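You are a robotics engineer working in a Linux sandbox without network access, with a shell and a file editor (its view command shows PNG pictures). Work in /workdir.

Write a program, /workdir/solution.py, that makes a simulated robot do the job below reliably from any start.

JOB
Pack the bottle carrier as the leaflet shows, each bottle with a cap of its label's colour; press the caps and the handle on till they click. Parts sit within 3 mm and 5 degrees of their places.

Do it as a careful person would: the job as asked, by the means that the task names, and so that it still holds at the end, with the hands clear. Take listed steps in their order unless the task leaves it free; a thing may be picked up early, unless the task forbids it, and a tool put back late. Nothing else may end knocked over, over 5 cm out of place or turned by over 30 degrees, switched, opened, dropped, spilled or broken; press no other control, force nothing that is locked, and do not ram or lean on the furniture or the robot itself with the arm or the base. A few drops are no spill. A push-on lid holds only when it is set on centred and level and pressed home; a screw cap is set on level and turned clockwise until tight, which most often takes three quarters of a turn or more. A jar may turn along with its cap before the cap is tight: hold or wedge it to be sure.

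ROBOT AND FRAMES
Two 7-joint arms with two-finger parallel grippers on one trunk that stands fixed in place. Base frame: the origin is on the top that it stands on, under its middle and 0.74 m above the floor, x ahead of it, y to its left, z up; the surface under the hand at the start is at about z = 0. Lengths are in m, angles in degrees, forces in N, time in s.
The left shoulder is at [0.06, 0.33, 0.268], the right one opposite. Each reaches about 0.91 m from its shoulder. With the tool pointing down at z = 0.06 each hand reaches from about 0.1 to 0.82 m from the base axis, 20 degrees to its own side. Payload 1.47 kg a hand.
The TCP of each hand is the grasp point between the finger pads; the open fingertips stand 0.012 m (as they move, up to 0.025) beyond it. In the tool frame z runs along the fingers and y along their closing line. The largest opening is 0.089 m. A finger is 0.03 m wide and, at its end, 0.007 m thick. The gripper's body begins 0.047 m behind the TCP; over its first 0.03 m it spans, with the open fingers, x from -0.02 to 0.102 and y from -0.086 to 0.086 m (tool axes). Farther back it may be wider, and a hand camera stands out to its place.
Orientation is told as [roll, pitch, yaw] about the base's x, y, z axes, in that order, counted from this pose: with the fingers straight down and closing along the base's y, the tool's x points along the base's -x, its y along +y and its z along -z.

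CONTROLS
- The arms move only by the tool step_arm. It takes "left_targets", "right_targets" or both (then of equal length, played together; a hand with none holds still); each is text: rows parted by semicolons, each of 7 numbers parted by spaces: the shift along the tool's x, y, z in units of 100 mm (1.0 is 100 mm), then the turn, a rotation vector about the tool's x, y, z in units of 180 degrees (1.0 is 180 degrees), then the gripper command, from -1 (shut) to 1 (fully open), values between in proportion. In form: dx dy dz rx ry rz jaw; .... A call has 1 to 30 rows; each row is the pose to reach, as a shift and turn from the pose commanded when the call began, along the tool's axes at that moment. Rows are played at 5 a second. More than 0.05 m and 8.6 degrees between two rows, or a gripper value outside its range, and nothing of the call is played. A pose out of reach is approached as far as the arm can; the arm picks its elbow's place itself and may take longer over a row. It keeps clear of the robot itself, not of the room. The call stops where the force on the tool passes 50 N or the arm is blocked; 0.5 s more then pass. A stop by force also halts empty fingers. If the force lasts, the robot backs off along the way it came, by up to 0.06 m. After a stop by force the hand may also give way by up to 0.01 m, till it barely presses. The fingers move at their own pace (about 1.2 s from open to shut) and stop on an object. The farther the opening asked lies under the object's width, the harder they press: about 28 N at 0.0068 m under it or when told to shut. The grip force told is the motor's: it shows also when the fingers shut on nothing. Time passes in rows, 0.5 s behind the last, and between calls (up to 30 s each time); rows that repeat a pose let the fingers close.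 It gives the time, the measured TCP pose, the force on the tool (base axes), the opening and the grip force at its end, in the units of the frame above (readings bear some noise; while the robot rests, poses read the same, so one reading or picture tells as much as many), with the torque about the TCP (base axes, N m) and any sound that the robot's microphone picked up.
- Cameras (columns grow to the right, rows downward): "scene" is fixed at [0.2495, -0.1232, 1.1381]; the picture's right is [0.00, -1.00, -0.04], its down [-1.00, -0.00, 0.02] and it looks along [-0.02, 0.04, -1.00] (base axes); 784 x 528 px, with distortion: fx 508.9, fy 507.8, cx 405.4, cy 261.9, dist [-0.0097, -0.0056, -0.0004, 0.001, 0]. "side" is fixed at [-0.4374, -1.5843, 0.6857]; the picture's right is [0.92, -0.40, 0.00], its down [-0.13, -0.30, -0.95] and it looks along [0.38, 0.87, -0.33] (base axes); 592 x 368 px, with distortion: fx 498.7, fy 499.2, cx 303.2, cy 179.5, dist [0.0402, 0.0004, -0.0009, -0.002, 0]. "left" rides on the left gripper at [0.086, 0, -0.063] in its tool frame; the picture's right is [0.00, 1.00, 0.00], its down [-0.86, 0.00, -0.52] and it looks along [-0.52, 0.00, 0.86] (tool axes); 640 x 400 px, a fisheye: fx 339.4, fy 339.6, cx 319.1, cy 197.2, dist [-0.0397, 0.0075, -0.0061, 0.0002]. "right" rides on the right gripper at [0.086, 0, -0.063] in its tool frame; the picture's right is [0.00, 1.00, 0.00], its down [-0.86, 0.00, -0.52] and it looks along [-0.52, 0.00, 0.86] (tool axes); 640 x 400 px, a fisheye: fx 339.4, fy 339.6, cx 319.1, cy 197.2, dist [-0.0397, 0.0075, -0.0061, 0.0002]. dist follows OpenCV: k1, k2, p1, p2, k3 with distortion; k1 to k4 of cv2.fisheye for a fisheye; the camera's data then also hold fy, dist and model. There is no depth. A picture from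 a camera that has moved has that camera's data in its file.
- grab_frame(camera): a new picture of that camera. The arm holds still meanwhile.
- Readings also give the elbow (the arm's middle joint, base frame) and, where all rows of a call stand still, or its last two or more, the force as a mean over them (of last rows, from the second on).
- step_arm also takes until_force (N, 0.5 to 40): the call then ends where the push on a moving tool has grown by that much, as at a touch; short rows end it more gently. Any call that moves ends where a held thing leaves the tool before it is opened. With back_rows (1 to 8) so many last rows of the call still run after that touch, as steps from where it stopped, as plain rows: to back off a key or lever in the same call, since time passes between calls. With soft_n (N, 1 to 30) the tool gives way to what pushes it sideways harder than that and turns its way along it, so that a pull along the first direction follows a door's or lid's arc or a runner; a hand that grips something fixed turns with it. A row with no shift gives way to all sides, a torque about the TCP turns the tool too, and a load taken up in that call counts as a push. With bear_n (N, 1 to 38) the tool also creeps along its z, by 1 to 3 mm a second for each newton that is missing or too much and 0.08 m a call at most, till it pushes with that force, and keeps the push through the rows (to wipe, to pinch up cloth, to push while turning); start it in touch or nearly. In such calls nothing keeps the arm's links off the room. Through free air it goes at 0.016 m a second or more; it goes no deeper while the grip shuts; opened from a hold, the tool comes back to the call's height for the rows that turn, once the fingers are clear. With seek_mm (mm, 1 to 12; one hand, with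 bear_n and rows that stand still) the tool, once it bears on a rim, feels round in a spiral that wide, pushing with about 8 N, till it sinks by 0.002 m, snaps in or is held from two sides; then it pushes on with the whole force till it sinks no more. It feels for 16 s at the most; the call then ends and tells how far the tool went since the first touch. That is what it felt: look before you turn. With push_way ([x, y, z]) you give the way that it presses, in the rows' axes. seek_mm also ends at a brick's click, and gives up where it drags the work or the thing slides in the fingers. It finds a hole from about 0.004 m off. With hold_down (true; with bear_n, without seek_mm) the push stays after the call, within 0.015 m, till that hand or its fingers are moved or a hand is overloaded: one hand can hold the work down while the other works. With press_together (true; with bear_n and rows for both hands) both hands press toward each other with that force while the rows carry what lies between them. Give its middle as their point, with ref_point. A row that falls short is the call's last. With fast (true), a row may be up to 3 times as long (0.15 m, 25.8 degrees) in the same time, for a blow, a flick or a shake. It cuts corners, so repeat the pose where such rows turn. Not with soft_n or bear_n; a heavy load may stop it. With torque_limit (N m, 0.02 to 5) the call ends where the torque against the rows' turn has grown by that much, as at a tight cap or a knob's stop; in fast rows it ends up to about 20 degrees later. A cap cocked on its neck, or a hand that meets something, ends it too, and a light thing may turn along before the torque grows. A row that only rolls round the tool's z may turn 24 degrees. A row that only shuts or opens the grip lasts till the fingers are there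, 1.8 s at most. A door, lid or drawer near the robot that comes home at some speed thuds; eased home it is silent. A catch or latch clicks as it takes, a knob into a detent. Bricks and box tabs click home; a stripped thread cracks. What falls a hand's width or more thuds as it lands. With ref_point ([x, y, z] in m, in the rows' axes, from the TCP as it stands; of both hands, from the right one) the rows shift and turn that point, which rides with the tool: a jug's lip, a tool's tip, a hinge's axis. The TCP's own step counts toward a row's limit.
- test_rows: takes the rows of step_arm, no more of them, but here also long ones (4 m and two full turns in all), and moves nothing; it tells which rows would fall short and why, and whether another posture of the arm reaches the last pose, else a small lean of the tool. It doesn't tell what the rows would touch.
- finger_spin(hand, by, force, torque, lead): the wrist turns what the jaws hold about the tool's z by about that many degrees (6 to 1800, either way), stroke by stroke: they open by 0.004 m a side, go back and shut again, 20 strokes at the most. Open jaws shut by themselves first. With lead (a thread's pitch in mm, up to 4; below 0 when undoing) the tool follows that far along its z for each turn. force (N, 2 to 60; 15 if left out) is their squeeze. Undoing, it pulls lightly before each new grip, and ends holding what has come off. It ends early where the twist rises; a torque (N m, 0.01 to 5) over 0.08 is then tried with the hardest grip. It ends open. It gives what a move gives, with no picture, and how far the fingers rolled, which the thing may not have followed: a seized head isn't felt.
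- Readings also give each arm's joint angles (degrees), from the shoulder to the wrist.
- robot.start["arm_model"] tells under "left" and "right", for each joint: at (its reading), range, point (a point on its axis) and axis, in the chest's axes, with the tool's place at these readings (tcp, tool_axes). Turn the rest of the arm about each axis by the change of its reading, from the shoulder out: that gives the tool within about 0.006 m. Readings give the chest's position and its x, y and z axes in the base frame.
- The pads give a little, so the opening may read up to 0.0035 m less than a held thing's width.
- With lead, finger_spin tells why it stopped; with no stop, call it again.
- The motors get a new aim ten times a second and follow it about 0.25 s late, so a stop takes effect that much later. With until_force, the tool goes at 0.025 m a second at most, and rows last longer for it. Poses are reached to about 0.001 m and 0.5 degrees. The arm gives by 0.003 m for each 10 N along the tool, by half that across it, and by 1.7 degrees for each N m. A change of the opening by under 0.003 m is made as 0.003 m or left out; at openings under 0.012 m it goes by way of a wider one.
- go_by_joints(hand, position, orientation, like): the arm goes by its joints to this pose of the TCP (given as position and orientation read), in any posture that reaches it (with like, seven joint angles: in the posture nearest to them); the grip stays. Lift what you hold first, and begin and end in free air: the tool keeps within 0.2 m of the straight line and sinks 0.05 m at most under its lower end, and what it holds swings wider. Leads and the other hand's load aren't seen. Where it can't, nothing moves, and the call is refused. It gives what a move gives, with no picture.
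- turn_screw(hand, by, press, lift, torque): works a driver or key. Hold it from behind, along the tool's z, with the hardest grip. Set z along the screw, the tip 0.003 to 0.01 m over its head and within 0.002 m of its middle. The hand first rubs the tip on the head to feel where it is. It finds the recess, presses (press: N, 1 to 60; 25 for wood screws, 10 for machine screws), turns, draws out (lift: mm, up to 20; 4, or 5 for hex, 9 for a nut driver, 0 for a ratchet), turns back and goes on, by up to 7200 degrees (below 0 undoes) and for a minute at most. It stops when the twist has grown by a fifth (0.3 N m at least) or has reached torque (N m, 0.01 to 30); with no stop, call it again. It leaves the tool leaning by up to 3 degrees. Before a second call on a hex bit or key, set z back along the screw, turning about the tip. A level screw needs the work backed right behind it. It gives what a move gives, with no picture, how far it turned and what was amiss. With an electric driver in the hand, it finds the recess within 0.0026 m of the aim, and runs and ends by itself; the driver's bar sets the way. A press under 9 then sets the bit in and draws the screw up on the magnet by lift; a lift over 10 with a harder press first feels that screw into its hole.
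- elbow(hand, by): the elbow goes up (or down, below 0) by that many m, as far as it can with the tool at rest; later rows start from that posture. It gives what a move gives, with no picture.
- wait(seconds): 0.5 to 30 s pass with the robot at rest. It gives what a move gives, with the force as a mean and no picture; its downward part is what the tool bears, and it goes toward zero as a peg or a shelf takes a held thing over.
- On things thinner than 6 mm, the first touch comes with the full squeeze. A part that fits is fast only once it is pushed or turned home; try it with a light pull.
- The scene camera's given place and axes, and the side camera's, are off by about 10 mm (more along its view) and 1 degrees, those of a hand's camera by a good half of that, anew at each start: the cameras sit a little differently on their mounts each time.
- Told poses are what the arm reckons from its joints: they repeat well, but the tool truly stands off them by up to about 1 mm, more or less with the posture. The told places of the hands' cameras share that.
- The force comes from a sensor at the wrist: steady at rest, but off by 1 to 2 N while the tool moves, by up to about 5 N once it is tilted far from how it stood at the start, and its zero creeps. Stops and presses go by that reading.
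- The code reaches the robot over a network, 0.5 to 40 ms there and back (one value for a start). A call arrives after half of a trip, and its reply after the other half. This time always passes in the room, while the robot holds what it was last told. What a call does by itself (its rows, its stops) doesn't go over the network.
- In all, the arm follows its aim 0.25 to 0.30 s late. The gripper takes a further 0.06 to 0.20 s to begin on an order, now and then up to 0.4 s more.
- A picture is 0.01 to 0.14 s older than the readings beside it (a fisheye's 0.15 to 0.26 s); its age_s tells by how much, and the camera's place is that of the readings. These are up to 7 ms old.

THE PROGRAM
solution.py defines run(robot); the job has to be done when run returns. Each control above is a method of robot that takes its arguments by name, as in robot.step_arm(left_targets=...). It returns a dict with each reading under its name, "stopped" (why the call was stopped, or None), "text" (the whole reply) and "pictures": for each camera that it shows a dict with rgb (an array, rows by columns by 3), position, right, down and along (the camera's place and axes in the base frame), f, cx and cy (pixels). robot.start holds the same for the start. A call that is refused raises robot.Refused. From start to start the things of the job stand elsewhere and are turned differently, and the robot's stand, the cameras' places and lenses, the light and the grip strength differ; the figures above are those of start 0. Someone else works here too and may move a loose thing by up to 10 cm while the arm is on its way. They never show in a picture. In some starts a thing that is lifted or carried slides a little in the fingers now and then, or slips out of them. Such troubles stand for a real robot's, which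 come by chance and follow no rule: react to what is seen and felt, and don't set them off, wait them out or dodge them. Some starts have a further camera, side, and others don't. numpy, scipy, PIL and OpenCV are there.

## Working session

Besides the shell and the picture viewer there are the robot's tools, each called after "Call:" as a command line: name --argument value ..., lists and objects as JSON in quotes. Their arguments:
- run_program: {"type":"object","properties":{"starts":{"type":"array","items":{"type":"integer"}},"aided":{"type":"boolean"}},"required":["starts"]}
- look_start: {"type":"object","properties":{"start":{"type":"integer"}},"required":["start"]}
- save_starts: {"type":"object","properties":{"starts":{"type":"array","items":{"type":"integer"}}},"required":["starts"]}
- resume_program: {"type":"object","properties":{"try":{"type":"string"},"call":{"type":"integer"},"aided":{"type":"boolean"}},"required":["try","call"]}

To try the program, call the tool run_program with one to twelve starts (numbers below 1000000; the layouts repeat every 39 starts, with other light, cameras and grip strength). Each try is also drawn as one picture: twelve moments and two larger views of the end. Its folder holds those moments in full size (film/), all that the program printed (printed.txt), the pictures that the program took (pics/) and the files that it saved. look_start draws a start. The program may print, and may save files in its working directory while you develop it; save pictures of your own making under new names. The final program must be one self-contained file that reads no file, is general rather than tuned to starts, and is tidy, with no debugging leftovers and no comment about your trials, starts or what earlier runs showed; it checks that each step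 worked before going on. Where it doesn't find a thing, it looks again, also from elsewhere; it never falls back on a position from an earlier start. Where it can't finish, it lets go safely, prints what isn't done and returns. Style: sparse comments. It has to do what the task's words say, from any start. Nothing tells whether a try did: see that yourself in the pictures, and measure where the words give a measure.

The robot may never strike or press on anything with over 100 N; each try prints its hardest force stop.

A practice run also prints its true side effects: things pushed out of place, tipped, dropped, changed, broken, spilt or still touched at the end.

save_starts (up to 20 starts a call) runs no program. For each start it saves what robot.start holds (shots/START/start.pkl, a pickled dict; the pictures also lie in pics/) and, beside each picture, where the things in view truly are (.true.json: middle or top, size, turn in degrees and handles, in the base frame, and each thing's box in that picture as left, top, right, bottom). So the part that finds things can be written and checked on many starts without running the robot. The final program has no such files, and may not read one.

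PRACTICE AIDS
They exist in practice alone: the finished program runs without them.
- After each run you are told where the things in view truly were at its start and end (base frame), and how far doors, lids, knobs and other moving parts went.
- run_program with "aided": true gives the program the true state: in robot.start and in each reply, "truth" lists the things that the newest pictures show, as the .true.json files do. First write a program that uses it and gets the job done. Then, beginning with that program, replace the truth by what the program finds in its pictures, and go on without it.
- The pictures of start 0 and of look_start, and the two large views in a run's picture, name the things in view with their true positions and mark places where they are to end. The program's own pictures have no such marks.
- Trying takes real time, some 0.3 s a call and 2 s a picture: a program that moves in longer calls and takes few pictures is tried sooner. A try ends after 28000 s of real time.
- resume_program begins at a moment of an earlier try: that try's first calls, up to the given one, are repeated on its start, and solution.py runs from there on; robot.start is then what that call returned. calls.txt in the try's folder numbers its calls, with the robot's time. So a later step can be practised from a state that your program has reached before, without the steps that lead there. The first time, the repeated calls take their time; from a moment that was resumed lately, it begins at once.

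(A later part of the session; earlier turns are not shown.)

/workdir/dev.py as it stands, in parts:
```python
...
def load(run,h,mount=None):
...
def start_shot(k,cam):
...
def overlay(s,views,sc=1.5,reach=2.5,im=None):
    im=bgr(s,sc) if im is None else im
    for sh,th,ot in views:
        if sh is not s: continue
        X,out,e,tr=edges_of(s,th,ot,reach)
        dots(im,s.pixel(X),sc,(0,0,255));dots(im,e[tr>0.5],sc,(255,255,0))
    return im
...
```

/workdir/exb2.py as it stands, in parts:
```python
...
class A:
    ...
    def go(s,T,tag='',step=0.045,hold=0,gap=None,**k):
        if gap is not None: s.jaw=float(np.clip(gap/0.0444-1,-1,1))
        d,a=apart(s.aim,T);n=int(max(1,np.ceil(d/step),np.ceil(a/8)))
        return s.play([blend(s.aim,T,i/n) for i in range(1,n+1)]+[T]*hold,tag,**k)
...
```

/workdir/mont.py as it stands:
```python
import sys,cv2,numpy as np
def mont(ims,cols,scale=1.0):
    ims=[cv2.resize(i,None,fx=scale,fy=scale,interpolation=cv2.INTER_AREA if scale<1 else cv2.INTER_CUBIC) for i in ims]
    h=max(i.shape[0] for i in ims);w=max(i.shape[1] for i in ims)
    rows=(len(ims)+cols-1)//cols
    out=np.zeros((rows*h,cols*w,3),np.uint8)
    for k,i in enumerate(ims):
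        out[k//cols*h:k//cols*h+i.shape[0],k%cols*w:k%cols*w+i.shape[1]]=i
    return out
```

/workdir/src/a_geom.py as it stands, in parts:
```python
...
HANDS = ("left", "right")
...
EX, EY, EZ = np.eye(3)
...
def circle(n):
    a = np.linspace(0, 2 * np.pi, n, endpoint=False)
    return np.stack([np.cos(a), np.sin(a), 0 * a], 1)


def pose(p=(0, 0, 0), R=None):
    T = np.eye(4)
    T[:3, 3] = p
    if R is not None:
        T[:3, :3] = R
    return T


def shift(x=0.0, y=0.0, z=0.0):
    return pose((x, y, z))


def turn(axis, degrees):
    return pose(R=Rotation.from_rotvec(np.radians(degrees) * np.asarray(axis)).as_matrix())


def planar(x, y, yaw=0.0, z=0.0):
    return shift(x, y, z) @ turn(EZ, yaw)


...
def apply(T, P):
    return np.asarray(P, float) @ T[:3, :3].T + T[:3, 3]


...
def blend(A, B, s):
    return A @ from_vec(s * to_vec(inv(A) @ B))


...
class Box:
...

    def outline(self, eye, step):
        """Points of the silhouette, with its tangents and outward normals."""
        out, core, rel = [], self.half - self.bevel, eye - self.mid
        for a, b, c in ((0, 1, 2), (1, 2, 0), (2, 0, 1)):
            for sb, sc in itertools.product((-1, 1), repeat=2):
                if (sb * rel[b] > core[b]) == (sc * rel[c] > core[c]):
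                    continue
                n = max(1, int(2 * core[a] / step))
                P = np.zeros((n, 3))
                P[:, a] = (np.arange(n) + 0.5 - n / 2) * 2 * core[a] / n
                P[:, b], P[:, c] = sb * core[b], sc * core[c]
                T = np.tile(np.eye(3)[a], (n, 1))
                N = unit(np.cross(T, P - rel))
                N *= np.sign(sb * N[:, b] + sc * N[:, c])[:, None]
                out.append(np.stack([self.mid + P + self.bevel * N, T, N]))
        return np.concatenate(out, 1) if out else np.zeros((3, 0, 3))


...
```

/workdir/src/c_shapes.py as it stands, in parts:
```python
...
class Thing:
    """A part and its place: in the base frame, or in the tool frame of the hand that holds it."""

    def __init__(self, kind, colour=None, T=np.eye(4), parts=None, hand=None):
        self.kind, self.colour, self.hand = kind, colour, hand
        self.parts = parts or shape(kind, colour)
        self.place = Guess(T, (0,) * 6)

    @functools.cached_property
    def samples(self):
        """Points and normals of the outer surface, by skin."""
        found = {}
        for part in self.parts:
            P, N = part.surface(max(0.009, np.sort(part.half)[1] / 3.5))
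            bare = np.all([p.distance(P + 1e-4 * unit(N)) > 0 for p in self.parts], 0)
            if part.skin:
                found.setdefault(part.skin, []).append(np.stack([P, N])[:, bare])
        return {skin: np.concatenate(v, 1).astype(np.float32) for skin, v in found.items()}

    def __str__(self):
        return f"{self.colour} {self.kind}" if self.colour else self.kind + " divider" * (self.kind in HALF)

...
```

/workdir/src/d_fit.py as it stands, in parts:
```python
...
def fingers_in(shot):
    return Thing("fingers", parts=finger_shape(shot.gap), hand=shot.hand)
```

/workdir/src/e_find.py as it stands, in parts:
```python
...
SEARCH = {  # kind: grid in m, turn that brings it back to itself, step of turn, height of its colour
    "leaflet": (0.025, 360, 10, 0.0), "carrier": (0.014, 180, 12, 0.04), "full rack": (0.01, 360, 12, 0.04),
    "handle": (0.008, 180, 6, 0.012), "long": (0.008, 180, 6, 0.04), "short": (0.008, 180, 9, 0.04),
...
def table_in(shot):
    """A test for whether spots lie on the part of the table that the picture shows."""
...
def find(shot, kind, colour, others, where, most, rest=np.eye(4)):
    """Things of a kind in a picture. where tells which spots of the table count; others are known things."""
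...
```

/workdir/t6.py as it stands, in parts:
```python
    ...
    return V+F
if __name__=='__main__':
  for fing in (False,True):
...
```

```bash
cd /workdir && cat > t15.py <<'E'
from dev import *
import sys
NAME={'oil bottle':('bottle','green'),'vinegar bottle':('bottle','red'),'must bottle':('bottle','blue'),'wooden bottle carrier':('carrier',None),'long divider':('full rack',None),**{c+' bottle cap':('cap',c) for c in COLOURS}}
def detect(s):
    where=table_in(s);known=[fingers_in(s)] if s.hand else [];T={}
    for kind,col,most in [('leaflet',None,1),('carrier',None,1),('full rack',None,1)]+[('bottle',c,2) for c in COLOURS]+[('cap',c,2) for c in COLOURS]+[('handle',None,1)]:
        t=time.time();known+=find(s,kind,col,known,where,most,LEAN if kind=='leaflet' else np.eye(4));T[kind]=T.get(kind,0)+time.time()-t
    return [k for k in known if not k.hand],T
if __name__=='__main__':
  for k in range(int(sys.argv[1]),39,2):
    for cam in sys.argv[2].split(','):
        s=start_shot(k,cam);D,T=detect(s)
        tr=[(NAME[t['name']],np.array(t['centre'][:2]),t) for t in s.truth if t['name'] in NAME]
        out=[]
        for d in D:
            p=apply(d.T,[0,0.04 if d.kind=='full rack' else 0,0])[:2]
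            e=min([np.linalg.norm(p-q) for n,q,_ in tr if n==(d.kind,d.colour)] or [9])
            out.append((k,cam,d.kind,d.colour,round(d.score,2),round(d.share,2),d.length,round(e,3)))
        im=overlay(s,[(s,d,D+([fingers_in(s)] if s.hand else [])) for d in D],1);cv2.putText(im,str(k),(5,20),0,0.7,(0,255,255),2);cv2.imwrite(f'v/d_{cam}_{k}.png',im)
        for o in out: print(*o)
        print('#',k,cam,{a:round(b,1) for a,b in T.items()},flush=True)
E
export OMP_NUM_THREADS=1; timeout 560 python t15.py 0 scene,left,right > o1.txt & timeout 560 python t15.py 1 scene,left,right > o2.txt; wait; cat o1.txt o2.txt | grep '#' | head -12;  cat o1.txt o2.txt | grep -c '#'; cat o1.txt o2.txt | grep -v '#' | grep -v -e leaflet -e handle | awk '$NF>0.05'
```

```text
# 0 scene {'leaflet': 2.0, 'carrier': 0.7, 'full rack': 1.7, 'bottle': 0.1, 'cap': 0.1, 'handle': 0.1}
# 0 left {'leaflet': 1.5, 'carrier': 0.5, 'full rack': 1.2, 'bottle': 0.0, 'cap': 0.1, 'handle': 0.2}
# 0 right {'leaflet': 0.9, 'carrier': 0.5, 'full rack': 0.9, 'bottle': 0.0, 'cap': 0.0, 'handle': 0.1}
# 2 scene {'leaflet': 2.3, 'carrier': 0.6, 'full rack': 1.6, 'bottle': 0.1, 'cap': 0.1, 'handle': 0.3}
# 2 left {'leaflet': 1.0, 'carrier': 0.3, 'full rack': 1.1, 'bottle': 0.0, 'cap': 0.0, 'handle': 0.2}
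# 2 right {'leaflet': 1.7, 'carrier': 0.7, 'full rack': 1.4, 'bottle': 0.1, 'cap': 0.1, 'handle': 0.2}
# 4 scene {'leaflet': 2.0, 'carrier': 0.6, 'full rack': 1.3, 'bottle': 0.1, 'cap': 0.1, 'handle': 0.2}
# 4 left {'leaflet': 1.1, 'carrier': 0.2, 'full rack': 0.5, 'bottle': 0.1, 'cap': 0.1, 'handle': 0.1}
# 4 right {'leaflet': 1.1, 'carrier': 0.3, 'full rack': 0.6, 'bottle': 0.0, 'cap': 0.1, 'handle': 0.2}
# 6 scene {'leaflet': 1.9, 'carrier': 0.5, 'full rack': 1.4, 'bottle': 0.1, 'cap': 0.1, 'handle': 0.3}
# 6 left {'leaflet': 1.1, 'carrier': 0.2, 'full rack': 0.8, 'bottle': 0.1, 'cap': 0.1, 'handle': 0.2}
# 6 right {'leaflet': 1.0, 'carrier': 0.2, 'full rack': 1.0, 'bottle': 0.1, 'cap': 0.1, 'handle': 0.2}
117
0 scene cap green 0.62 0.39 18 0.396
2 scene cap red 0.45 0.4 18 0.439
2 left cap blue 0.49 0.32 33 0.439
2 left cap blue 0.41 0.5 25 0.455
2 right cap blue 0.96 0.58 15 0.575
4 right full rack None 0.38 0.62 1 0.424
4 right cap green 0.85 0.78 8 0.481
6 right cap red 0.87 0.32 6 0.197
10 left cap blue 0.37 0.33 39 0.331
10 right cap green 0.58 0.35 17 0.232
12 left cap green 0.97 0.79 8 0.585
12 left cap red 0.73 0.82 9 0.27
14 left cap red 0.48 0.35 38 0.368
14 right cap green 0.8 0.66 8 0.474
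14 right cap blue 0.82 0.38 25 0.342
16 left full rack None 0.69 0.44 69 0.083
16 left cap red 0.36 0.36 35 0.424
20 left bottle red 0.41 0.3 66 0.14
20 left cap green 0.89 0.74 2 0.171
20 right cap blue 0.98 0.71 18 0.373
24 left cap red 0.91 0.71 9 0.577
24 left cap red 0.97 0.98 9 0.583
28 left cap blue 0.82 0.99 11 0.362
28 right cap green 0.94 0.73 7 0.313
30 left cap green 0.96 1.0 2 0.602
30 right cap green 0.98 0.51 20 0.383
32 right cap green 0.53 0.67 12 0.186
34 right cap blue 0.85 0.38 12 0.129
36 left cap red 0.4 0.34 26 0.301
38 right cap green 0.91 0.54 9 0.451
3 right cap green 0.83 0.6 15 0.315
3 right cap green 0.78 0.57 7 0.305
5 left cap green 0.79 0.49 12 0.365
9 left cap green 0.97 0.53 18 0.586
9 left cap red 0.85 1.0 1 0.566
11 left cap blue 0.36 0.72 12 0.542
11 right cap green 0.94 0.7 11 0.228
11 right cap red 0.95 0.57 17 0.392
13 scene cap blue 0.52 0.38 24 0.585
13 left cap red 0.56 0.46 20 0.469
15 scene cap red 0.54 0.46 23 0.171
17 left cap green 0.64 0.79 14 0.604
25 left cap green 1.0 1.0 9 0.726
33 left cap blue 0.88 0.87 7 0.315
35 right cap red 0.71 0.67 7 0.485
35 right cap blue 0.99 0.54 18 0.727
35 right cap blue 0.97 0.99 13 0.727
37 right carrier None 0.36 0.5 137 0.073
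```

```bash
cd /workdir && python - <<'E'
import numpy as np,collections,cv2
from mont import mont
R=collections.defaultdict(list)
for l in open('o1.txt').readlines()+open('o2.txt').readlines():
    if l[0]=='#':continue
    w=l.replace('full rack','rack').split()
    R[w[1]=='scene',w[2],w[3]].append([float(x) for x in w[4:]])
for k,v in sorted(R.items()):
    v=np.array(v);v=v[(v[:,3]<0.05)|(v[:,3]>8)]
    print(k,len(v),'score',np.percentile(v[:,0],[0,5,50]).round(2),'share',np.percentile(v[:,1],[0,5,50]).round(2),'len',np.percentile(v[:,2],[0,5,50]).round(),'err',np.percentile(v[:,3],[50,95]).round(3))
cv2.imwrite('v/a.png',mont([cv2.imread(f'v/d_{c}_{k}.png') for c,k in [('left',2),('right',2),('right',4),('left',12),('right',14),('left',16),('left',24),('right',35),('right',37)]],3))
E
```

```text
(False, 'bottle', 'blue') 38 score [0.37 0.38 0.67] share [0.33 0.42 0.64] len [12. 27. 60.] err [0.006 0.022]
(False, 'bottle', 'green') 66 score [0.37 0.43 0.72] share [0.35 0.54 0.73] len [12. 30. 64.] err [0.007 0.018]
(False, 'bottle', 'red') 51 score [0.37 0.4  0.71] share [0.39 0.51 0.7 ] len [ 6. 22. 60.] err [0.007 0.024]
(False, 'cap', 'blue') 86 score [0.45 0.62 0.92] share [0.37 0.51 0.76] len [10. 15. 29.] err [0.006 0.018]
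(False, 'cap', 'green') 62 score [0.37 0.59 0.96] share [0.37 0.5  0.82] len [ 4. 13. 29.] err [0.006 0.017]
(False, 'cap', 'red') 58 score [0.43 0.55 0.82] share [0.44 0.5  0.72] len [10. 15. 28.] err [0.005 0.016]
(False, 'carrier', 'None') 57 score [0.36 0.43 0.79] share [0.31 0.36 0.67] len [103. 107. 285.] err [0.006 0.015]
(False, 'handle', 'None') 63 score [0.51 0.6  0.96] share [0.31 0.39 0.72] len [ 21.  34. 108.] err [9. 9.]
(False, 'leaflet', 'None') 71 score [0.41 0.56 0.69] share [0.38 0.5  0.65] len [ 76. 170. 281.] err [9. 9.]
(False, 'rack', 'None') 63 score [0.38 0.64 0.95] share [0.33 0.4  0.66] len [ 72. 133. 304.] err [0.006 0.016]
(True, 'bottle', 'blue') 23 score [0.51 0.52 0.61] share [0.51 0.56 0.64] len [42. 42. 48.] err [0.021 0.035]
(True, 'bottle', 'green') 68 score [0.38 0.58 0.7 ] share [0.44 0.61 0.77] len [40. 45. 51.] err [0.02  0.034]
(True, 'bottle', 'red') 53 score [0.54 0.58 0.67] share [0.51 0.55 0.66] len [42. 44. 50.] err [0.019 0.039]
(True, 'cap', 'blue') 77 score [0.52 0.73 0.9 ] share [0.49 0.6  0.83] len [11. 18. 20.] err [0.016 0.038]
(True, 'cap', 'green') 70 score [0.68 0.86 0.97] share [0.53 0.72 0.87] len [18. 18. 20.] err [0.017 0.039]
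(True, 'cap', 'red') 76 score [0.48 0.62 0.85] share [0.47 0.67 0.82] len [18. 18. 20.] err [0.015 0.04 ]
(True, 'carrier', 'None') 38 score [0.81 0.85 0.98] share [0.53 0.57 0.78] len [161. 170. 200.] err [0.016 0.033]
(True, 'handle', 'None') 36 score [0.61 0.7  0.98] share [0.31 0.33 0.83] len [38. 57. 74.] err [9. 9.]
(True, 'leaflet', 'None') 35 score [0.39 0.46 0.7 ] share [0.33 0.35 0.57] len [139. 153. 240.] err [9. 9.]
(True, 'rack', 'None') 39 score [0.4  0.66 0.98] share [0.31 0.38 0.76] len [128. 153. 203.] err [0.017 0.038]
```

View /workdir/v/a.png

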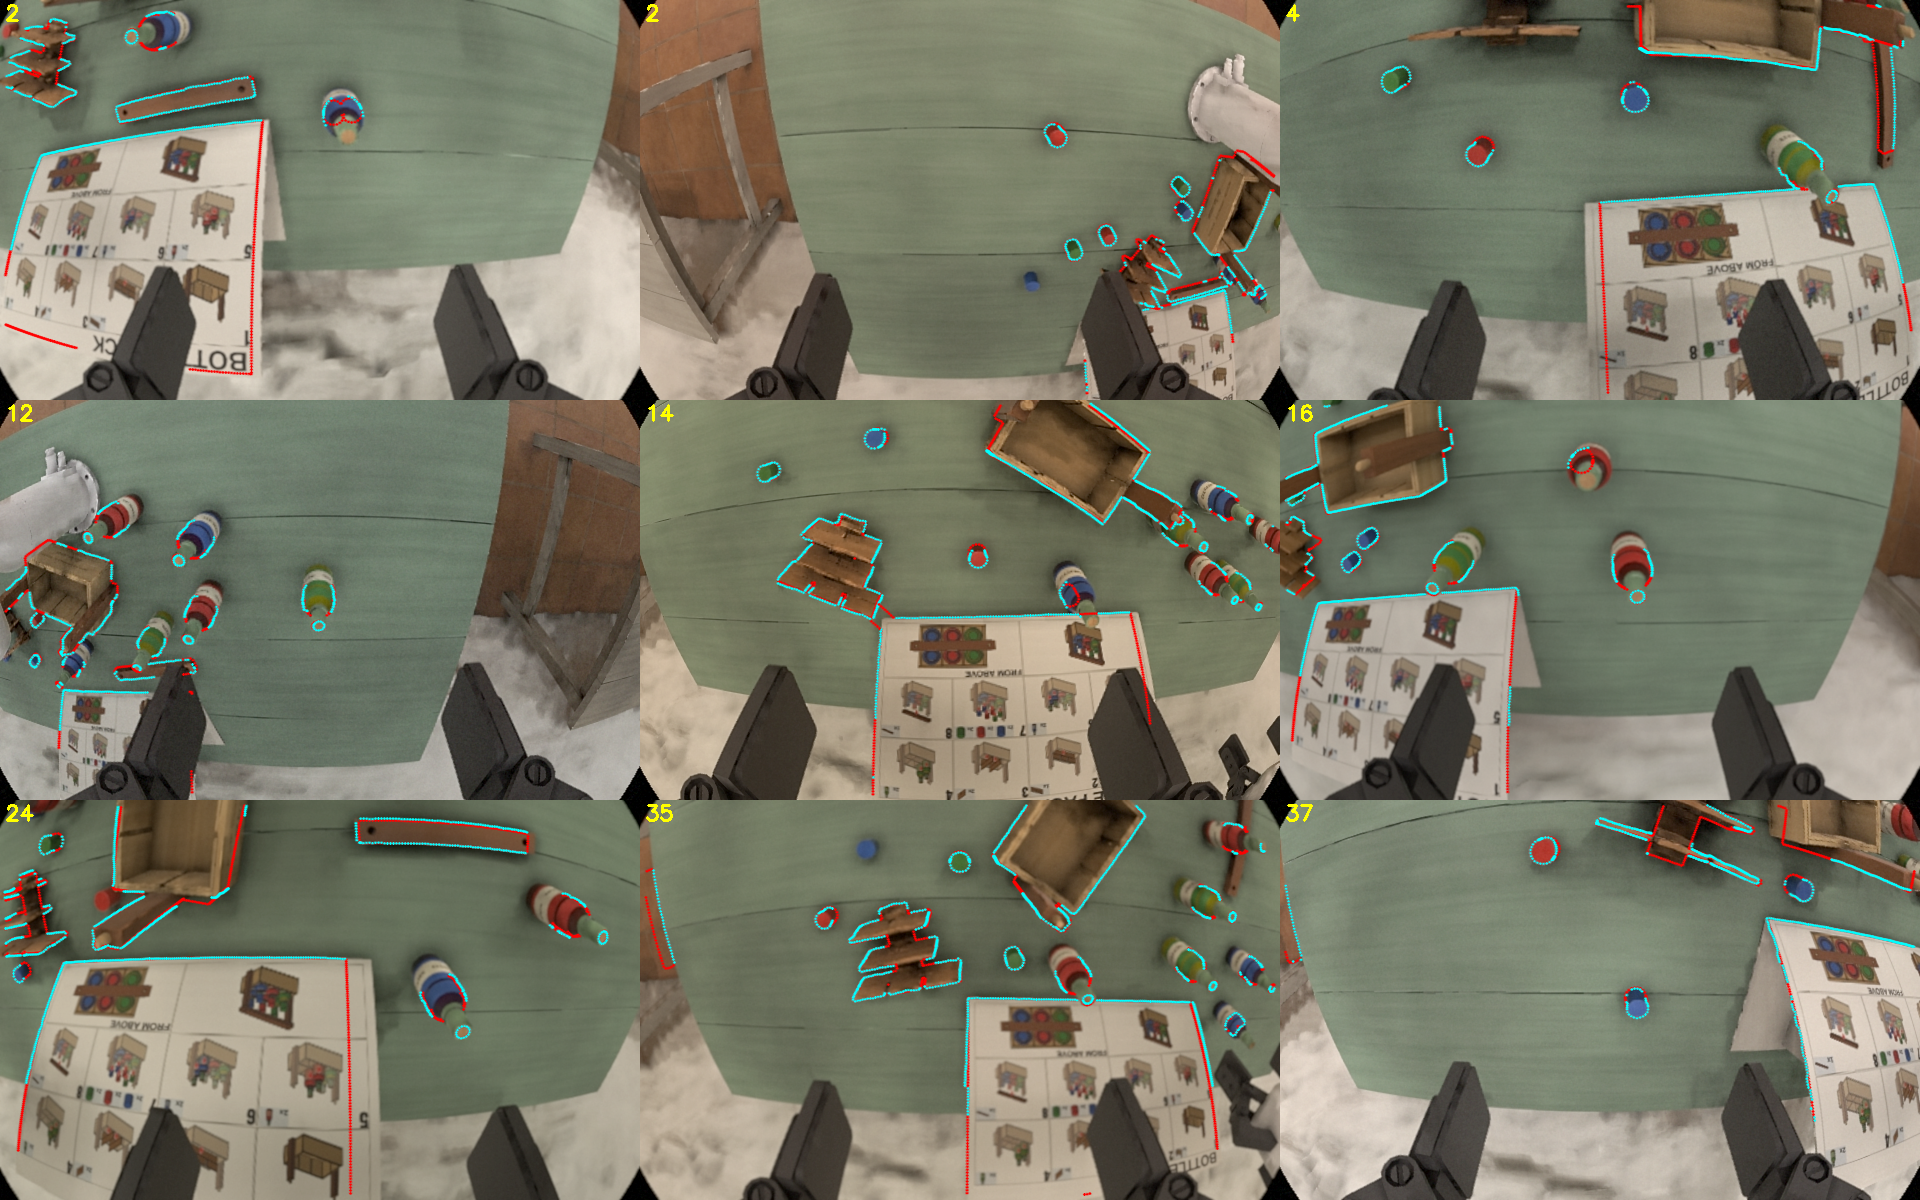

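```bash
cd /workdir && python - <<'E'
from dev import *
st=pickle.load(open('shots/0/start.pkl','rb'))
import pprint;pprint.pprint(st['arm_model'],width=200,compact=True)
print(st.keys())
L=pickle.load(open(glob.glob('runs/011*/log.pkl')[0],'rb'))
for n,k,r in L[:60]:
    if n=='step_arm': print(r['right_position'],r['right_orientation'],r['right_wrist_force'],k['right_targets'].split(';')[-1],[a for a in k if a!='right_targets'])
E
```

```text
{'left': {'at': [47.54, -5.95, 6.25, 98.23, 0.65, 87.68, -126.28],
          'axis': [[0.0, 0.0, -1.0], [0.7377, 0.6751, 0.0], [0.07, -0.0765, -0.9946], [0.8064, 0.5912, 0.0113], [-0.5912, 0.8055, 0.0404], [0.8062, 0.5916, -0.0001], [0.0, 0.0002, 1.0]],
          'point': [[0.06, 0.33, 0.0], [0.06, 0.33, 0.0], [0.0395, 0.3524, 0.2915], [0.0703, 0.3103, 0.2969], [0.2739, 0.0313, 0.3605], [0.2739, 0.0313, 0.3605], [0.3189, -0.03, 0.2635]],
          'range': [[-175.0, 175.0], [-116.0, 118.0], [-175.0, 175.0], [-3.0, 181.0], [-175.0, 175.0], [-95.0, 178.0], [-175.0, 175.0]],
          'slides': [False, False, False, False, False, False, False],
          'tcp': [0.3189, -0.03, 0.1137],
          'tool_axes': [[-1.0, 0.0001, 0.0], [0.0001, 1.0, -0.0002], [0.0, -0.0002, -1.0]]},
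 'right': {'at': [-59.64, -25.84, 28.44, 122.33, 12.11, 81.04, 144.4],
           'axis': [[0.0, 0.0, 1.0], [0.8629, 0.5054, 0.0], [-0.2203, 0.3761, 0.9], [0.5421, 0.8143, -0.2076], [0.8031, -0.5747, -0.1574], [0.5819, 0.8132, -0.0004], [-0.0017, 0.0007, -1.0]],
           'point': [[0.06, -0.33, 0.0], [0.06, -0.33, 0.0], [-0.0046, -0.2198, 0.2637], [0.038, -0.243, 0.2839], [0.3323, -0.4335, 0.3048], [0.3323, -0.4335, 0.3048], [0.3939, -0.4777, 0.2076]],
           'range': [[-175.0, 175.0], [-116.0, 118.0], [-175.0, 175.0], [-3.0, 181.0], [-175.0, 175.0], [-95.0, 178.0], [-175.0, 175.0]],
           'slides': [False, False, False, False, False, False, False],
           'tcp': [0.3937, -0.4776, 0.0578],
           'tool_axes': [[-1.0, -0.0003, 0.0017], [-0.0003, 1.0, 0.0007], [-0.0017, 0.0007, -1.0]]}}
dict_keys(['stopped', 'text', 'time', 'left_position', 'left_orientation', 'left_wrist_force', 'left_wrist_torque', 'left_finger_gap', 'left_finger_force', 'left_joint angles', 'left_elbow', 'right_position', 'right_orientation', 'right_wrist_force', 'right_wrist_torque', 'right_finger_gap', 'right_finger_force', 'right_joint angles', 'right_elbow', 'chest position', 'chest axes', 'pictures', 'arm_model'])
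[0.3032, -0.1399, 0.1491] [0.2, -3.2, 173.0] [0.0, 0.1, 0.4]  0.03312 -0.00000 0.00668 0.00000 -0.01949 0.00000 -1.00000 []
[0.3033, -0.1396, 0.1462] [0.2, -3.7, 172.9] [-0.8, -0.6, 4.6]  0.00306 0.00000 0.04991 0.00000 0.00000 0.00000 -1.00000 []
[0.3036, -0.1395, 0.1462] [0.2, -3.7, 172.9] [-0.6, -0.3, 3.8]  0.00000 0.00000 0.00000 0.00000 0.00000 0.00000 -1.00000 []
[0.3035, -0.1395, 0.1461] [0.2, -3.6, 172.9] [-0.4, -0.5, 4.4]  0.00000 0.00000 0.00000 0.00000 0.00000 0.00000 -1.00000 []
[0.3034, -0.1395, 0.1459] [0.0, -3.6, 173.0] [0.6, 1.4, 3.4]  0.00000 0.00000 0.00000 0.00000 0.00000 0.00000 -1.00000 []
[0.3046, -0.1388, 0.146] [0.0, -4.1, 172.9] [-3.0, -0.4, 11.8]  0.01628 0.00000 0.02710 0.00000 -0.00325 -0.00000 -1.00000 []
[0.3056, -0.1394, 0.1459] [-0.1, -4.1, 173.0] [-2.7, 0.3, 11.2] 0.01297 0.00000 -0.00093 -0.00000 0.00000 0.00000 -1.00000 []
[0.3033, -0.1391, 0.1451] [-0.2, -1.8, 172.9] [-3.0, 0.6, 9.9]  -0.02959 0.00000 0.01040 -0.00000 0.01299 0.00000 -1.00000 []
[0.3036, -0.1387, 0.145] [0.1, -1.6, 172.9] [-2.7, 0.3, 10.6]  0.00000 0.00000 0.00000 0.00000 0.00000 -0.00000 -1.00000 []
[0.3031, -0.1389, 0.1449] [-0.2, -1.6, 172.9] [-3.0, -0.3, 10.5]  0.00000 0.00000 0.00000 0.00000 0.00000 0.00000 -1.00000 []
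[0.3036, -0.1386, 0.1449] [-0.2, -1.8, 172.9] [-2.6, 0.0, 10.5]  0.00000 0.00000 0.00000 0.00000 0.00000 0.00000 -1.00000 []
[0.3025, -0.1394, 0.1447] [-0.2, -0.8, 172.8] [-1.6, 1.0, 4.7]  -0.02931 0.00000 0.03792 0.00000 0.00974 0.00000 -1.00000 ['until_force']
[0.3038, -0.1395, 0.1443] [0.0, -0.7, 172.8] [-0.6, -0.2, 2.3]  -0.01645 0.00000 0.45772 0.00000 0.00974 0.00000 -1.00000 ['until_force']
[0.3012, -0.1394, 0.152] [0.3, 1.3, 172.8] [-0.2, -0.1, -0.3] -0.03298 0.00000 -0.08203 0.00000 0.00974 0.00000 -1.00000 []
[0.3035, -0.141, 0.1528] [-0.2, -2.3, 172.9] [-0.2, 0.0, 0.2]  0.02312 0.01200 -0.00332 0.00000 -0.01949 0.00000 -1.00000 []
[0.3034, -0.1405, 0.1481] [0.2, -2.3, 172.9] [0.1, 0.0, 0.2]  0.00306 0.00000 0.04991 0.00000 0.00000 0.00000 -1.00000 []
[0.3049, -0.1408, 0.1457] [0.2, -2.8, 172.9] [0.2, 0.2, 0.3]  0.01628 0.00000 0.02710 0.00000 -0.00325 -0.00000 -1.00000 []
[0.3056, -0.1411, 0.1457] [0.1, -2.8, 172.9] [0.4, 0.0, 0.5] 0.01297 0.00000 -0.00093 -0.00000 0.00000 0.00000 -1.00000 []
[0.3033, -0.1403, 0.1448] [-0.1, -0.6, 172.9] [0.3, 0.2, 0.5]  -0.02959 0.00000 0.01040 -0.00000 0.01299 0.00000 -1.00000 []
[0.3018, -0.1401, 0.1438] [0.1, 0.8, 172.9] [-0.4, 0.1, 0.4]  -0.02931 0.00000 0.03792 -0.00000 0.00974 -0.00000 -1.00000 ['until_force']
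[0.3019, -0.1402, 0.1438] [0.1, 0.8, 172.9] [-0.2, -0.3, 1.1]  -0.01645 0.00000 0.45772 -0.00000 0.00974 -0.00000 -1.00000 ['until_force']
[0.299, -0.1401, 0.1521] [0.3, 2.5, 172.9] [-0.1, -0.1, 0.1] -0.03298 0.00000 -0.08203 -0.00000 0.00974 -0.00000 -1.00000 []
[0.2971, -0.1396, 0.1551] [0.3, 6.2, 172.9] [0.2, -0.4, -0.1]  -0.01405 -0.00200 -0.03391 -0.00000 0.01949 0.00000 -1.00000 []
[0.2973, -0.1399, 0.15] [0.3, 6.1, 172.9] [-0.2, -0.2, 0.0]  -0.00306 0.00000 0.04991 0.00000 0.00000 0.00000 -1.00000 []
[0.296, -0.1393, 0.1477] [-0.1, 6.7, 172.8] [0.0, -0.1, 0.0]  -0.01631 -0.00000 0.02200 -0.00000 0.00325 -0.00000 -1.00000 []
[0.2949, -0.1393, 0.1474] [-0.1, 6.7, 172.8] [-0.2, -0.3, 0.3] -0.01297 0.00000 -0.00093 0.00000 0.00000 0.00000 -1.00000 []
[0.2979, -0.14, 0.1451] [0.0, 4.6, 172.8] [0.0, -0.2, -0.2]  0.02917 -0.00000 0.03080 0.00000 -0.01299 0.00000 -1.00000 []
[0.2993, -0.1402, 0.1429] [-0.2, 3.4, 172.8] [0.1, 0.1, 0.4]  0.02907 -0.00000 0.05322 0.00000 -0.00974 -0.00000 -1.00000 ['until_force']
[0.2996, -0.1398, 0.143] [0.0, 3.1, 172.7] [-0.4, -0.2, 0.1]  0.01622 -0.00000 0.47303 0.00000 -0.00974 -0.00000 -1.00000 ['until_force']
[0.3026, -0.1408, 0.1496] [0.1, 0.9, 172.8] [0.1, -0.1, 0.2] 0.03275 -0.00000 -0.06672 0.00000 -0.00974 -0.00000 -1.00000 []
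[0.2992, -0.1374, 0.1529] [0.1, 4.6, 172.8] [0.2, -0.2, -0.2]  -0.04405 -0.02500 -0.03391 -0.00000 0.01949 0.00000 -1.00000 []
[0.2984, -0.1372, 0.148] [0.1, 4.6, 172.8] [-0.3, -0.1, 0.1]  -0.00306 0.00000 0.04991 0.00000 0.00000 0.00000 -1.00000 []
[0.2967, -0.1369, 0.1455] [0.2, 5.1, 172.8] [-0.1, -0.4, -0.3]  -0.01631 -0.00000 0.02200 -0.00000 0.00325 -0.00000 -1.00000 []
[0.2957, -0.1371, 0.1454] [0.2, 5.1, 172.8] [-0.3, -0.4, -0.2] -0.01297 0.00000 -0.00093 0.00000 0.00000 0.00000 -1.00000 []
[0.2989, -0.1376, 0.1428] [-0.2, 2.9, 172.7] [-0.1, 0.0, 0.2]  0.02917 -0.00000 0.03080 0.00000 -0.01299 0.00000 -1.00000 []
[0.2993, -0.1373, 0.1427] [0.0, 2.8, 172.7] [-0.2, 0.2, 0.5]  0.02907 -0.00000 0.05322 0.00000 -0.00974 -0.00000 -1.00000 ['until_force']
[0.2994, -0.1374, 0.1428] [-0.1, 2.4, 172.7] [-0.1, 0.3, 0.2]  0.01567 0.00000 0.47101 0.00000 -0.00938 0.00000 -1.00000 ['until_force']
[0.3019, -0.1377, 0.1496] [0.1, 0.1, 172.8] [0.2, 0.1, 0.2] 0.03158 0.00000 -0.06875 0.00000 -0.00938 0.00000 -1.00000 []
```

```bash
cd /workdir && cat > ex8.py <<'E'
def run(robot):
    a=A(robot,'right')
    T0=planar(0.36,-0.25,150,0.30)@pose(R=np.diag([1.,-1,-1]))
    def rep(tag,T):
        e=a.pose;print(tag,'cmd',np.round(T[:3,3]*1e3,2),'err mm',np.round((e[:3,3]-T[:3,3])*1e3,2),'rot',np.round(np.degrees(Rotation.from_matrix(e[:3,:3]@T[:3,:3].T).as_rotvec()),2),A.last['right_joint angles'],A.last['time'])
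    a.go(T0);rep('0',T0);a.go(T0);rep('same',T0)
    for i in range(1,13):
        T=shift(0.0002*i)@T0;a.go(T);rep('x',T)
    for i in range(1,9):
        T=T0@turn(EZ,0.1*i);a.go(T);rep('yaw',T)
    for d in ((0.01,0,0),(-0.01,0,0),(0,0.01,0),(0,-0.01,0),(0,0,0.01),(0,0,-0.01)):
        a.go(shift(*d)@T0);a.go(T0);rep('from %s'%(d,),T0);a.go(T0,hold=3);rep('   held',T0)
    for i in range(1,9):
        T=shift(0,0,-0.001*i)@T0;a.go(T);rep('z',T)
    for i in range(1,7):
        T=shift(0,0.0002*i,-0.008-0.005*i)@T0;a.go(T,until_force=5);rep('uf',T)
    for i in range(1,7):
        T=shift(0,0.0002*i,0)@T0;a.go(T,soft_n=20);rep('soft',T);a.aim=T
E
cat src/a_geom.py exb2.py ex8.py > solution.py
```

```text
(no output)
```

Call:
run_program --starts '[13]'

```text
start 13: the program ran to its end; ended at 52 s after 60 calls; force stops 0; side effects: none; picture: runs/014_start13/film.png
truly, at the start (base frame, m): wooden bottle carrier middle [0.279, -0.111, 0.089], turned -97.0 degrees; long divider middle [0.456, -0.262, 0.038], turned -83.0 degrees; short divider middle [0.377, -0.272, 0.038], turned -83.0 degrees; short divider middle [0.416, -0.267, 0.038], turned -83.0 degrees; oil bottle middle [0.402, 0.033, 0.063], turned 147.0 degrees; oil bottle middle [0.365, 0.121, 0.063], turned -161.0 degrees; vinegar bottle middle [0.262, 0.224, 0.063], turned -3.0 degrees; vinegar bottle middle [0.267, 0.151, 0.063], turned -83.0 degrees; must bottle middle [0.165, 0.319, 0.063], turned -21.0 degrees; must bottle middle [0.236, 0.382, 0.063], turned -105.0 degrees; green bottle cap middle [0.196, 0.029, 0.014], turned -19.0 degrees; green bottle cap middle [0.225, 0.096, 0.014], turned -103.0 degrees; red bottle cap middle [0.088, -0.191, 0.014],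 turned -109.0 degrees; red bottle cap middle [0.242, -0.277, 0.014], turned -89.0 degrees; blue bottle cap middle [0.217, -0.44, 0.014], turned 51.0 degrees; blue bottle cap middle [0.159, -0.189, 0.014], turned 106.0 degrees
truly, at the end (base frame, m): wooden bottle carrier middle [0.279, -0.111, 0.089], turned -97.0 degrees; long divider middle [0.456, -0.262, 0.038], turned -83.0 degrees; short divider middle [0.377, -0.272, 0.038], turned -83.0 degrees; short divider middle [0.416, -0.267, 0.038], turned -83.0 degrees; oil bottle middle [0.402, 0.033, 0.063], turned 147.0 degrees; oil bottle middle [0.365, 0.121, 0.063], turned -161.0 degrees; vinegar bottle middle [0.262, 0.224, 0.063], turned -3.0 degrees; vinegar bottle middle [0.267, 0.151, 0.063], turned -83.0 degrees; must bottle middle [0.165, 0.319, 0.063], turned -21.0 degrees; must bottle middle [0.236, 0.382, 0.063], turned -105.0 degrees; green bottle cap middle [0.196, 0.029, 0.014], turned -19.0 degrees; green bottle cap middle [0.225, 0.096, 0.014], turned -103.0 degrees; red bottle cap middle [0.088, -0.191, 0.014], turned -109.0 degrees; red bottle cap middle [0.242, -0.277, 0.014], turned -89.0 degrees; blue bottle cap middle [0.217, -0.44, 0.014], turned 51.0 degrees; blue bottle cap middle [0.159, -0.189, 0.014], turned 106.0 degrees
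250.  299.] err mm [0.1 0.  0.5] rot [0.01 0.22 0.  ] [-85.8, 63.9, 133.2, 131.0, -41.5, 100.3, -89.7] 37.6
z cmd [ 360. -250.  298.] err mm [0.3 0.  0.6] rot [0.01 0.22 0.  ] [-85.8, 64.0, 133.1, 131.1, -41.6, 100.2, -89.7] 38.3
z cmd [ 360. -250.  297.] err mm [0.3 0.2 0.2] rot [0.01 0.22 0.  ] [-85.8, 64.1, 133.1, 131.3, -41.7, 100.1, -89.7] 39.1
z cmd [ 360. -250.  296.] err mm [0.2 0.  0.5] rot [0.01 0.22 0.  ] [-85.9, 64.2, 133.0, 131.4, -41.8, 100.0, -89.6] 39.9
z cmd [ 360. -250.  295.] err mm [0.2 0.2 0.3] rot [0.01 0.22 0.  ] [-85.9, 64.2, 132.9, 131.6, -41.9, 99.9, -89.6] 40.6
z cmd [ 360. -250.  294.] err mm [0.5 0.1 0.2] rot [0.01 0.22 0.  ] [-85.9, 64.3, 132.8, 131.8, -42.0, 99.8, -89.6] 41.4
z cmd [ 360. -250.  293.] err mm [0.  0.1 0.4] rot [0.01 0.22 0.  ] [-86.0, 64.4, 132.7, 132.0, -42.1, 99.7, -89.6] 42.2
z cmd [ 360. -250.  292.] err mm [-0.1 -0.1  0. ] rot [0.01 0.22 0.  ] [-86.0, 64.5, 132.6, 132.1, -42.1, 99.6, -89.5] 43.0
uf cmd [ 360.  -249.8  287. ] err mm [ 0.  -0.2  0.9] rot [0.01 0.22 0.  ] [-86.1, 64.8, 132.2, 132.8, -42.5, 99.1, -89.4] 43.7
uf cmd [ 360.  -249.6  282. ] err mm [0.4 0.1 0.5] rot [0.01 0.22 0.  ] [-86.2, 65.1, 131.7, 133.5, -43.0, 98.6, -89.3] 44.5
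uf cmd [ 360.  -249.4  277. ] err mm [ 0.1 -0.3  0. ] rot [-0.07  0.27  0.  ] [-86.3, 65.4, 131.2, 134.3, -43.5, 98.1, -89.2] 45.3
uf cmd [ 360.  -249.2  272. ] err mm [0.5 0.1 0.1] rot [0.01 0.22 0.  ] [-86.4, 65.7, 130.7, 135.0, -43.9, 97.5, -89.0] 46.0
uf cmd [ 360. -249.  267.] err mm [ 0.5 -0.4  0.6] rot [-0.07  0.27  0.  ] [-87.1, 65.3, 130.3, 135.8, -44.0, 96.5, -89.4] 46.8
uf cmd [ 360.  -248.8  262. ] err mm [ 0.3 -0.3  0.4] rot [-0.07  0.27  0.  ] [-87.2, 65.6, 129.8, 136.5, -44.5, 96.0, -89.3] 47.6
soft cmd [ 360.  -249.8  300. ] err mm [0.4 0.2 0.7] rot [0.05 0.09 0.  ] [-85.9, 63.7, 133.3, 130.8, -41.4, 100.2, -89.9] 48.4
soft cmd [ 360.  -249.6  300. ] err mm [0.1 0.  0.9] rot [0.01 0.22 0.  ] [-85.9, 63.6, 133.3, 130.8, -41.3, 100.2, -89.9] 49.1
soft cmd [ 360.  -249.4  300. ] err mm [ 0.1 -0.2  0.9] rot [0.01 0.22 0.  ] [-85.9, 63.6, 133.3, 130.8, -41.3, 100.2, -89.9] 49.9
soft cmd [ 360.  -249.2  300. ] err mm [ 0.1 -0.4  0.9] rot [0.01 0.22 0.  ] [-85.9, 63.6, 133.3, 130.8, -41.3, 100.2, -89.9] 50.7
soft cmd [ 360. -249.  300.] err mm [0.5 0.4 0.7] rot [0.01 0.22 0.  ] [-85.7, 63.5, 133.3, 130.7, -41.3, 100.1, -89.8] 51.4
soft cmd [ 360.  -248.8  300. ] err mm [0.4 0.2 0.7] rot [0.01 0.22 0.  ] [-85.7, 63.5, 133.3, 130.7, -41.3, 100.1, -89.8] 52.2
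```

```bash
cd /workdir && head -36 runs/014*/printed.txt
```

```text
0 cmd [ 360. -250.  300.] err mm [0.9 0.2 0.8] rot [0.01 0.22 0.  ] [-86.5, 63.0, 133.3, 130.7, -40.9, 99.7, -90.5] 2.4
same cmd [ 360. -250.  300.] err mm [-0.1  0.4  1. ] rot [0.01 0.22 0.  ] [-86.6, 63.1, 133.5, 130.9, -40.9, 99.8, -90.4] 3.9
x cmd [ 360.2 -250.   300. ] err mm [-0.2  0.4  1. ] rot [0.01 0.22 0.  ] [-86.6, 63.1, 133.4, 130.9, -40.9, 99.8, -90.4] 4.7
x cmd [ 360.4 -250.   300. ] err mm [-0.4  0.4  1. ] rot [0.01 0.22 0.  ] [-86.6, 63.1, 133.4, 130.9, -40.9, 99.8, -90.4] 5.5
x cmd [ 360.6 -250.   300. ] err mm [0.3 0.  0.8] rot [0.01 0.22 0.  ] [-86.5, 63.0, 133.3, 130.8, -41.0, 99.7, -90.5] 6.2
x cmd [ 360.8 -250.   300. ] err mm [ 0.  -0.1  0.7] rot [0.01 0.22 0.  ] [-86.5, 63.0, 133.3, 130.8, -41.0, 99.7, -90.5] 7.0
x cmd [ 361. -250.  300.] err mm [-0.2 -0.1  0.7] rot [0.01 0.22 0.  ] [-86.5, 63.0, 133.3, 130.8, -41.0, 99.7, -90.5] 7.8
x cmd [ 361.2 -250.   300. ] err mm [-0.4 -0.1  0.7] rot [0.01 0.22 0.  ] [-86.5, 63.0, 133.3, 130.8, -41.0, 99.7, -90.5] 8.6
x cmd [ 361.4 -250.   300. ] err mm [-0.6 -0.1  0.7] rot [0.01 0.22 0.  ] [-86.5, 63.0, 133.3, 130.8, -41.0, 99.7, -90.5] 9.3
x cmd [ 361.6 -250.   300. ] err mm [ 0.6 -0.3  0.9] rot [0.01 0.22 0.  ] [-86.4, 63.0, 133.2, 130.6, -41.1, 99.7, -90.6] 10.1
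x cmd [ 361.8 -250.   300. ] err mm [ 0.3 -0.3  0.9] rot [0.01 0.22 0.  ] [-86.5, 63.0, 133.2, 130.6, -41.1, 99.7, -90.6] 10.9
x cmd [ 362. -250.  300.] err mm [ 0.1 -0.3  0.9] rot [0.01 0.22 0.  ] [-86.5, 63.0, 133.2, 130.6, -41.1, 99.7, -90.6] 11.6
x cmd [ 362.2 -250.   300. ] err mm [-0.1 -0.3  0.9] rot [0.01 0.22 0.  ] [-86.5, 63.0, 133.2, 130.6, -41.1, 99.7, -90.6] 12.4
x cmd [ 362.4 -250.   300. ] err mm [ 0.6 -0.5  0.6] rot [0.01 0.22 0.  ] [-86.4, 63.0, 133.0, 130.5, -41.2, 99.7, -90.7] 13.2
yaw cmd [ 360. -250.  300.] err mm [0.8 0.1 0.4] rot [0.01 0.22 0.1 ] [-86.5, 63.1, 133.3, 130.8, -41.0, 99.7, -90.4] 13.9
yaw cmd [ 360. -250.  300.] err mm [0.9 0.1 0.4] rot [0.01 0.22 0.2 ] [-86.5, 63.1, 133.3, 130.8, -41.0, 99.7, -90.4] 14.7
yaw cmd [ 360. -250.  300.] err mm [0.9 0.1 0.4] rot [ 0.01  0.22 -0.2 ] [-86.6, 63.0, 133.3, 130.8, -40.9, 99.7, -90.0] 15.5
yaw cmd [ 360. -250.  300.] err mm [0.9 0.1 0.4] rot [ 0.02  0.22 -0.1 ] [-86.6, 63.0, 133.3, 130.8, -40.9, 99.7, -90.0] 16.3
yaw cmd [ 360. -250.  300.] err mm [0.9 0.1 0.4] rot [0.02 0.22 0.  ] [-86.6, 63.0, 133.3, 130.8, -40.9, 99.7, -90.0] 17.0
yaw cmd [ 360. -250.  300.] err mm [0.9 0.1 0.4] rot [0.02 0.22 0.1 ] [-86.6, 63.0, 133.3, 130.8, -40.9, 99.7, -90.0] 17.8
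yaw cmd [ 360. -250.  300.] err mm [0.9 0.1 0.4] rot [0.02 0.22 0.2 ] [-86.6, 63.0, 133.3, 130.8, -40.9, 99.7, -90.0] 18.6
yaw cmd [ 360. -250.  300.] err mm [0.9 0.1 0.4] rot [ 0.02  0.22 -0.2 ] [-86.7, 62.9, 133.3, 130.8, -40.9, 99.6, -89.6] 19.3
from (0.01, 0, 0) cmd [ 360. -250.  300.] err mm [ 0.3 -0.3  0.3] rot [-0.04  0.14  0.  ] [-86.5, 63.3, 133.4, 130.9, -41.1, 99.9, -90.3] 20.9
   held cmd [ 360. -250.  300.] err mm [ 0.5 -0.3  0.3] rot [0.01 0.22 0.  ] [-86.5, 63.3, 133.3, 130.9, -41.1, 99.9, -90.3] 22.2
from (-0.01, 0, 0) cmd [ 360. -250.  300.] err mm [ 0.5 -0.3  0.5] rot [-0.07  0.27  0.  ] [-86.3, 63.4, 133.3, 130.8, -41.1, 100.1, -90.2] 23.8
   held cmd [ 360. -250.  300.] err mm [ 0.4 -0.3  0.6] rot [0.01 0.22 0.  ] [-86.3, 63.5, 133.4, 130.9, -41.1, 100.0, -90.2] 25.2
from (0, 0.01, 0) cmd [ 360. -250.  300.] err mm [0.6 0.  0.1] rot [-0.04  0.14  0.  ] [-86.2, 63.6, 133.3, 130.9, -41.3, 100.0, -90.1] 26.7
   held cmd [ 360. -250.  300.] err mm [0.6 0.  0.2] rot [0.01 0.22 0.  ] [-86.1, 63.5, 133.3, 130.9, -41.3, 100.1, -90.1] 28.1
from (0, -0.01, 0) cmd [ 360. -250.  300.] err mm [0.3 0.4 0.1] rot [-0.12  0.19  0.  ] [-86.0, 63.6, 133.3, 130.9, -41.3, 100.1, -89.9] 29.6
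   held cmd [ 360. -250.  300.] err mm [0.3 0.3 0.1] rot [0.01 0.22 0.  ] [-86.0, 63.6, 133.3, 130.9, -41.3, 100.1, -89.9] 31.0
from (0, 0, 0.01) cmd [ 360. -250.  300.] err mm [0.5 0.3 0.1] rot [-0.12  0.19  0.  ] [-85.8, 63.7, 133.3, 130.8, -41.4, 100.3, -89.8] 32.5
   held cmd [ 360. -250.  300.] err mm [0.5 0.2 0.3] rot [0.01 0.22 0.  ] [-85.8, 63.7, 133.3, 130.8, -41.4, 100.3, -89.8] 33.9
from (0, 0, -0.01) cmd [ 360. -250.  300.] err mm [0.2 0.1 0.9] rot [-0.04  0.14  0.  ] [-85.8, 63.9, 133.3, 130.8, -41.4, 100.4, -89.8] 35.4
   held cmd [ 360. -250.  300.] err mm [0.1 0.  0.7] rot [0.01 0.22 0.  ] [-85.8, 63.9, 133.3, 130.8, -41.4, 100.4, -89.7] 36.8
z cmd [ 360. -250.  299.] err mm [0.1 0.  0.5] rot [0.01 0.22 0.  ] [-85.8, 63.9, 133.2, 131.0, -41.5, 100.3, -89.7] 37.6
z cmd [ 360. -250.  298.] err mm [0.3 0.  0.6] rot [0.01 0.22 0.  ] [-85.8, 64.0, 133.1, 131.1, -41.6, 100.2, -89.7] 38.3
```

```bash
cd /workdir && python - <<'E'
p='src/a_geom.py';s=open(p).read()
s=s.replace('''    def outline(self, eye, step):
        """Points of the silhouette''','''    def cloud(self, step):
        """Points of the surface, edges included."""
        ticks = [np.linspace(-1, 1, 2 + int(2 * h / step)) for h in self.half]
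        P = np.stack(np.meshgrid(*ticks), -1).reshape(-1, 3)
        return P[np.abs(P).max(1) > 0.999] * self.half + self.mid

    def outline(self, eye, step):
        """Points of the silhouette''',1)
s=s.replace('''    def outline(self, eye, step):
        r, h, rel =''','''    def cloud(self, step):
        rim = self.half[0] * circle(max(8, int(2 * np.pi * self.half[0] / step)))
        heights = np.linspace(-1, 1, 2 + int(2 * self.half[2] / step)) * self.half[2]
        return np.concatenate([rim + z * EZ for z in heights] + [rim / 2 + heights[-1] * EZ]) + self.mid

    def outline(self, eye, step):
        r, h, rel =''',1)
open(p,'w').write(s)
p='src/c_shapes.py';s=open(p).read()
s=s.replace('''    def __str__(self):''','''    @functools.cached_property
    def cloud(self):
        return np.concatenate([p.cloud(0.015 if p.half.max() > 0.12 else 0.006) for p in self.parts])

    def __str__(self):''',1)
open(p,'w').write(s)
E
cat > t16.py <<'E'
# layouts from truth + detections -> lay.pkl
from t15 import *
LL=pickle.load(open('leaf_left.pkl','rb'));LL.update(pickle.load(open('leaf_scene.pkl','rb')))
out={}
for k in range(39):
    s=start_shot(k,'scene');th=[]
    for t in s.truth:
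        n=t['name'];T=planar(*t['centre'][:2],t['yaw'])
        if n=='long divider': th.append(('long',None,T@shift(z=0.008)))
        elif n=='short divider': th.append(('short',None,T@shift(z=0.008)))
        elif n in NAME: th.append((*NAME[n],T))
        elif 'handle' in n: th.append(('handle',None,T))
        else: print(k,n)
    Ls=[LL[k,c] for c in HANDS if (k,c) in LL] or [LL[k,'scene']]
    th.append(('leaflet',None,blend(Ls[0],Ls[-1],0.5)))
    if not any(t[0]=='handle' for t in th):
        H=[]
        for cam in ('left','right','scene'):
            s=start_shot(k,cam);H+=[(d.score*d.share*(1.2 if s.hand else 1),d.T) for d in detect(s)[0] if d.kind=='handle']
        if H: th.append(('handle',None,max(H,key=lambda h:h[0])[1]));print(k,len(th),round(max(h[0] for h in H),2),flush=True)
    out[k]=th
pickle.dump(out,open('lay.pkl','wb'))
E
OMP_NUM_THREADS=1 timeout 570 python t16.py | paste - - - - - - - -
```

```text
0 18 0.85	1 18 0.53	2 18 1.12	3 18 0.93	4 18 0.98	5 18 1.07	6 18 0.97	7 18 1.1
8 18 0.88	9 18 1.11	10 18 0.77	11 18 0.99	12 18 0.83	13 18 0.89	14 18 0.97	15 18 1.09
16 18 0.32	17 18 0.98	18 18 0.98	19 18 0.93	20 18 0.88	21 18 0.87	22 18 0.98	23 18 0.79
24 18 0.87	25 18 0.86	26 18 1.19	27 18 0.9	28 18 0.95	29 18 0.86	30 18 1.0	31 18 1.06
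32 18 0.92	33 18 0.74	34 18 1.03	35 18 0.59	36 18 0.57	37 18 0.76	38 18 0.85	
```

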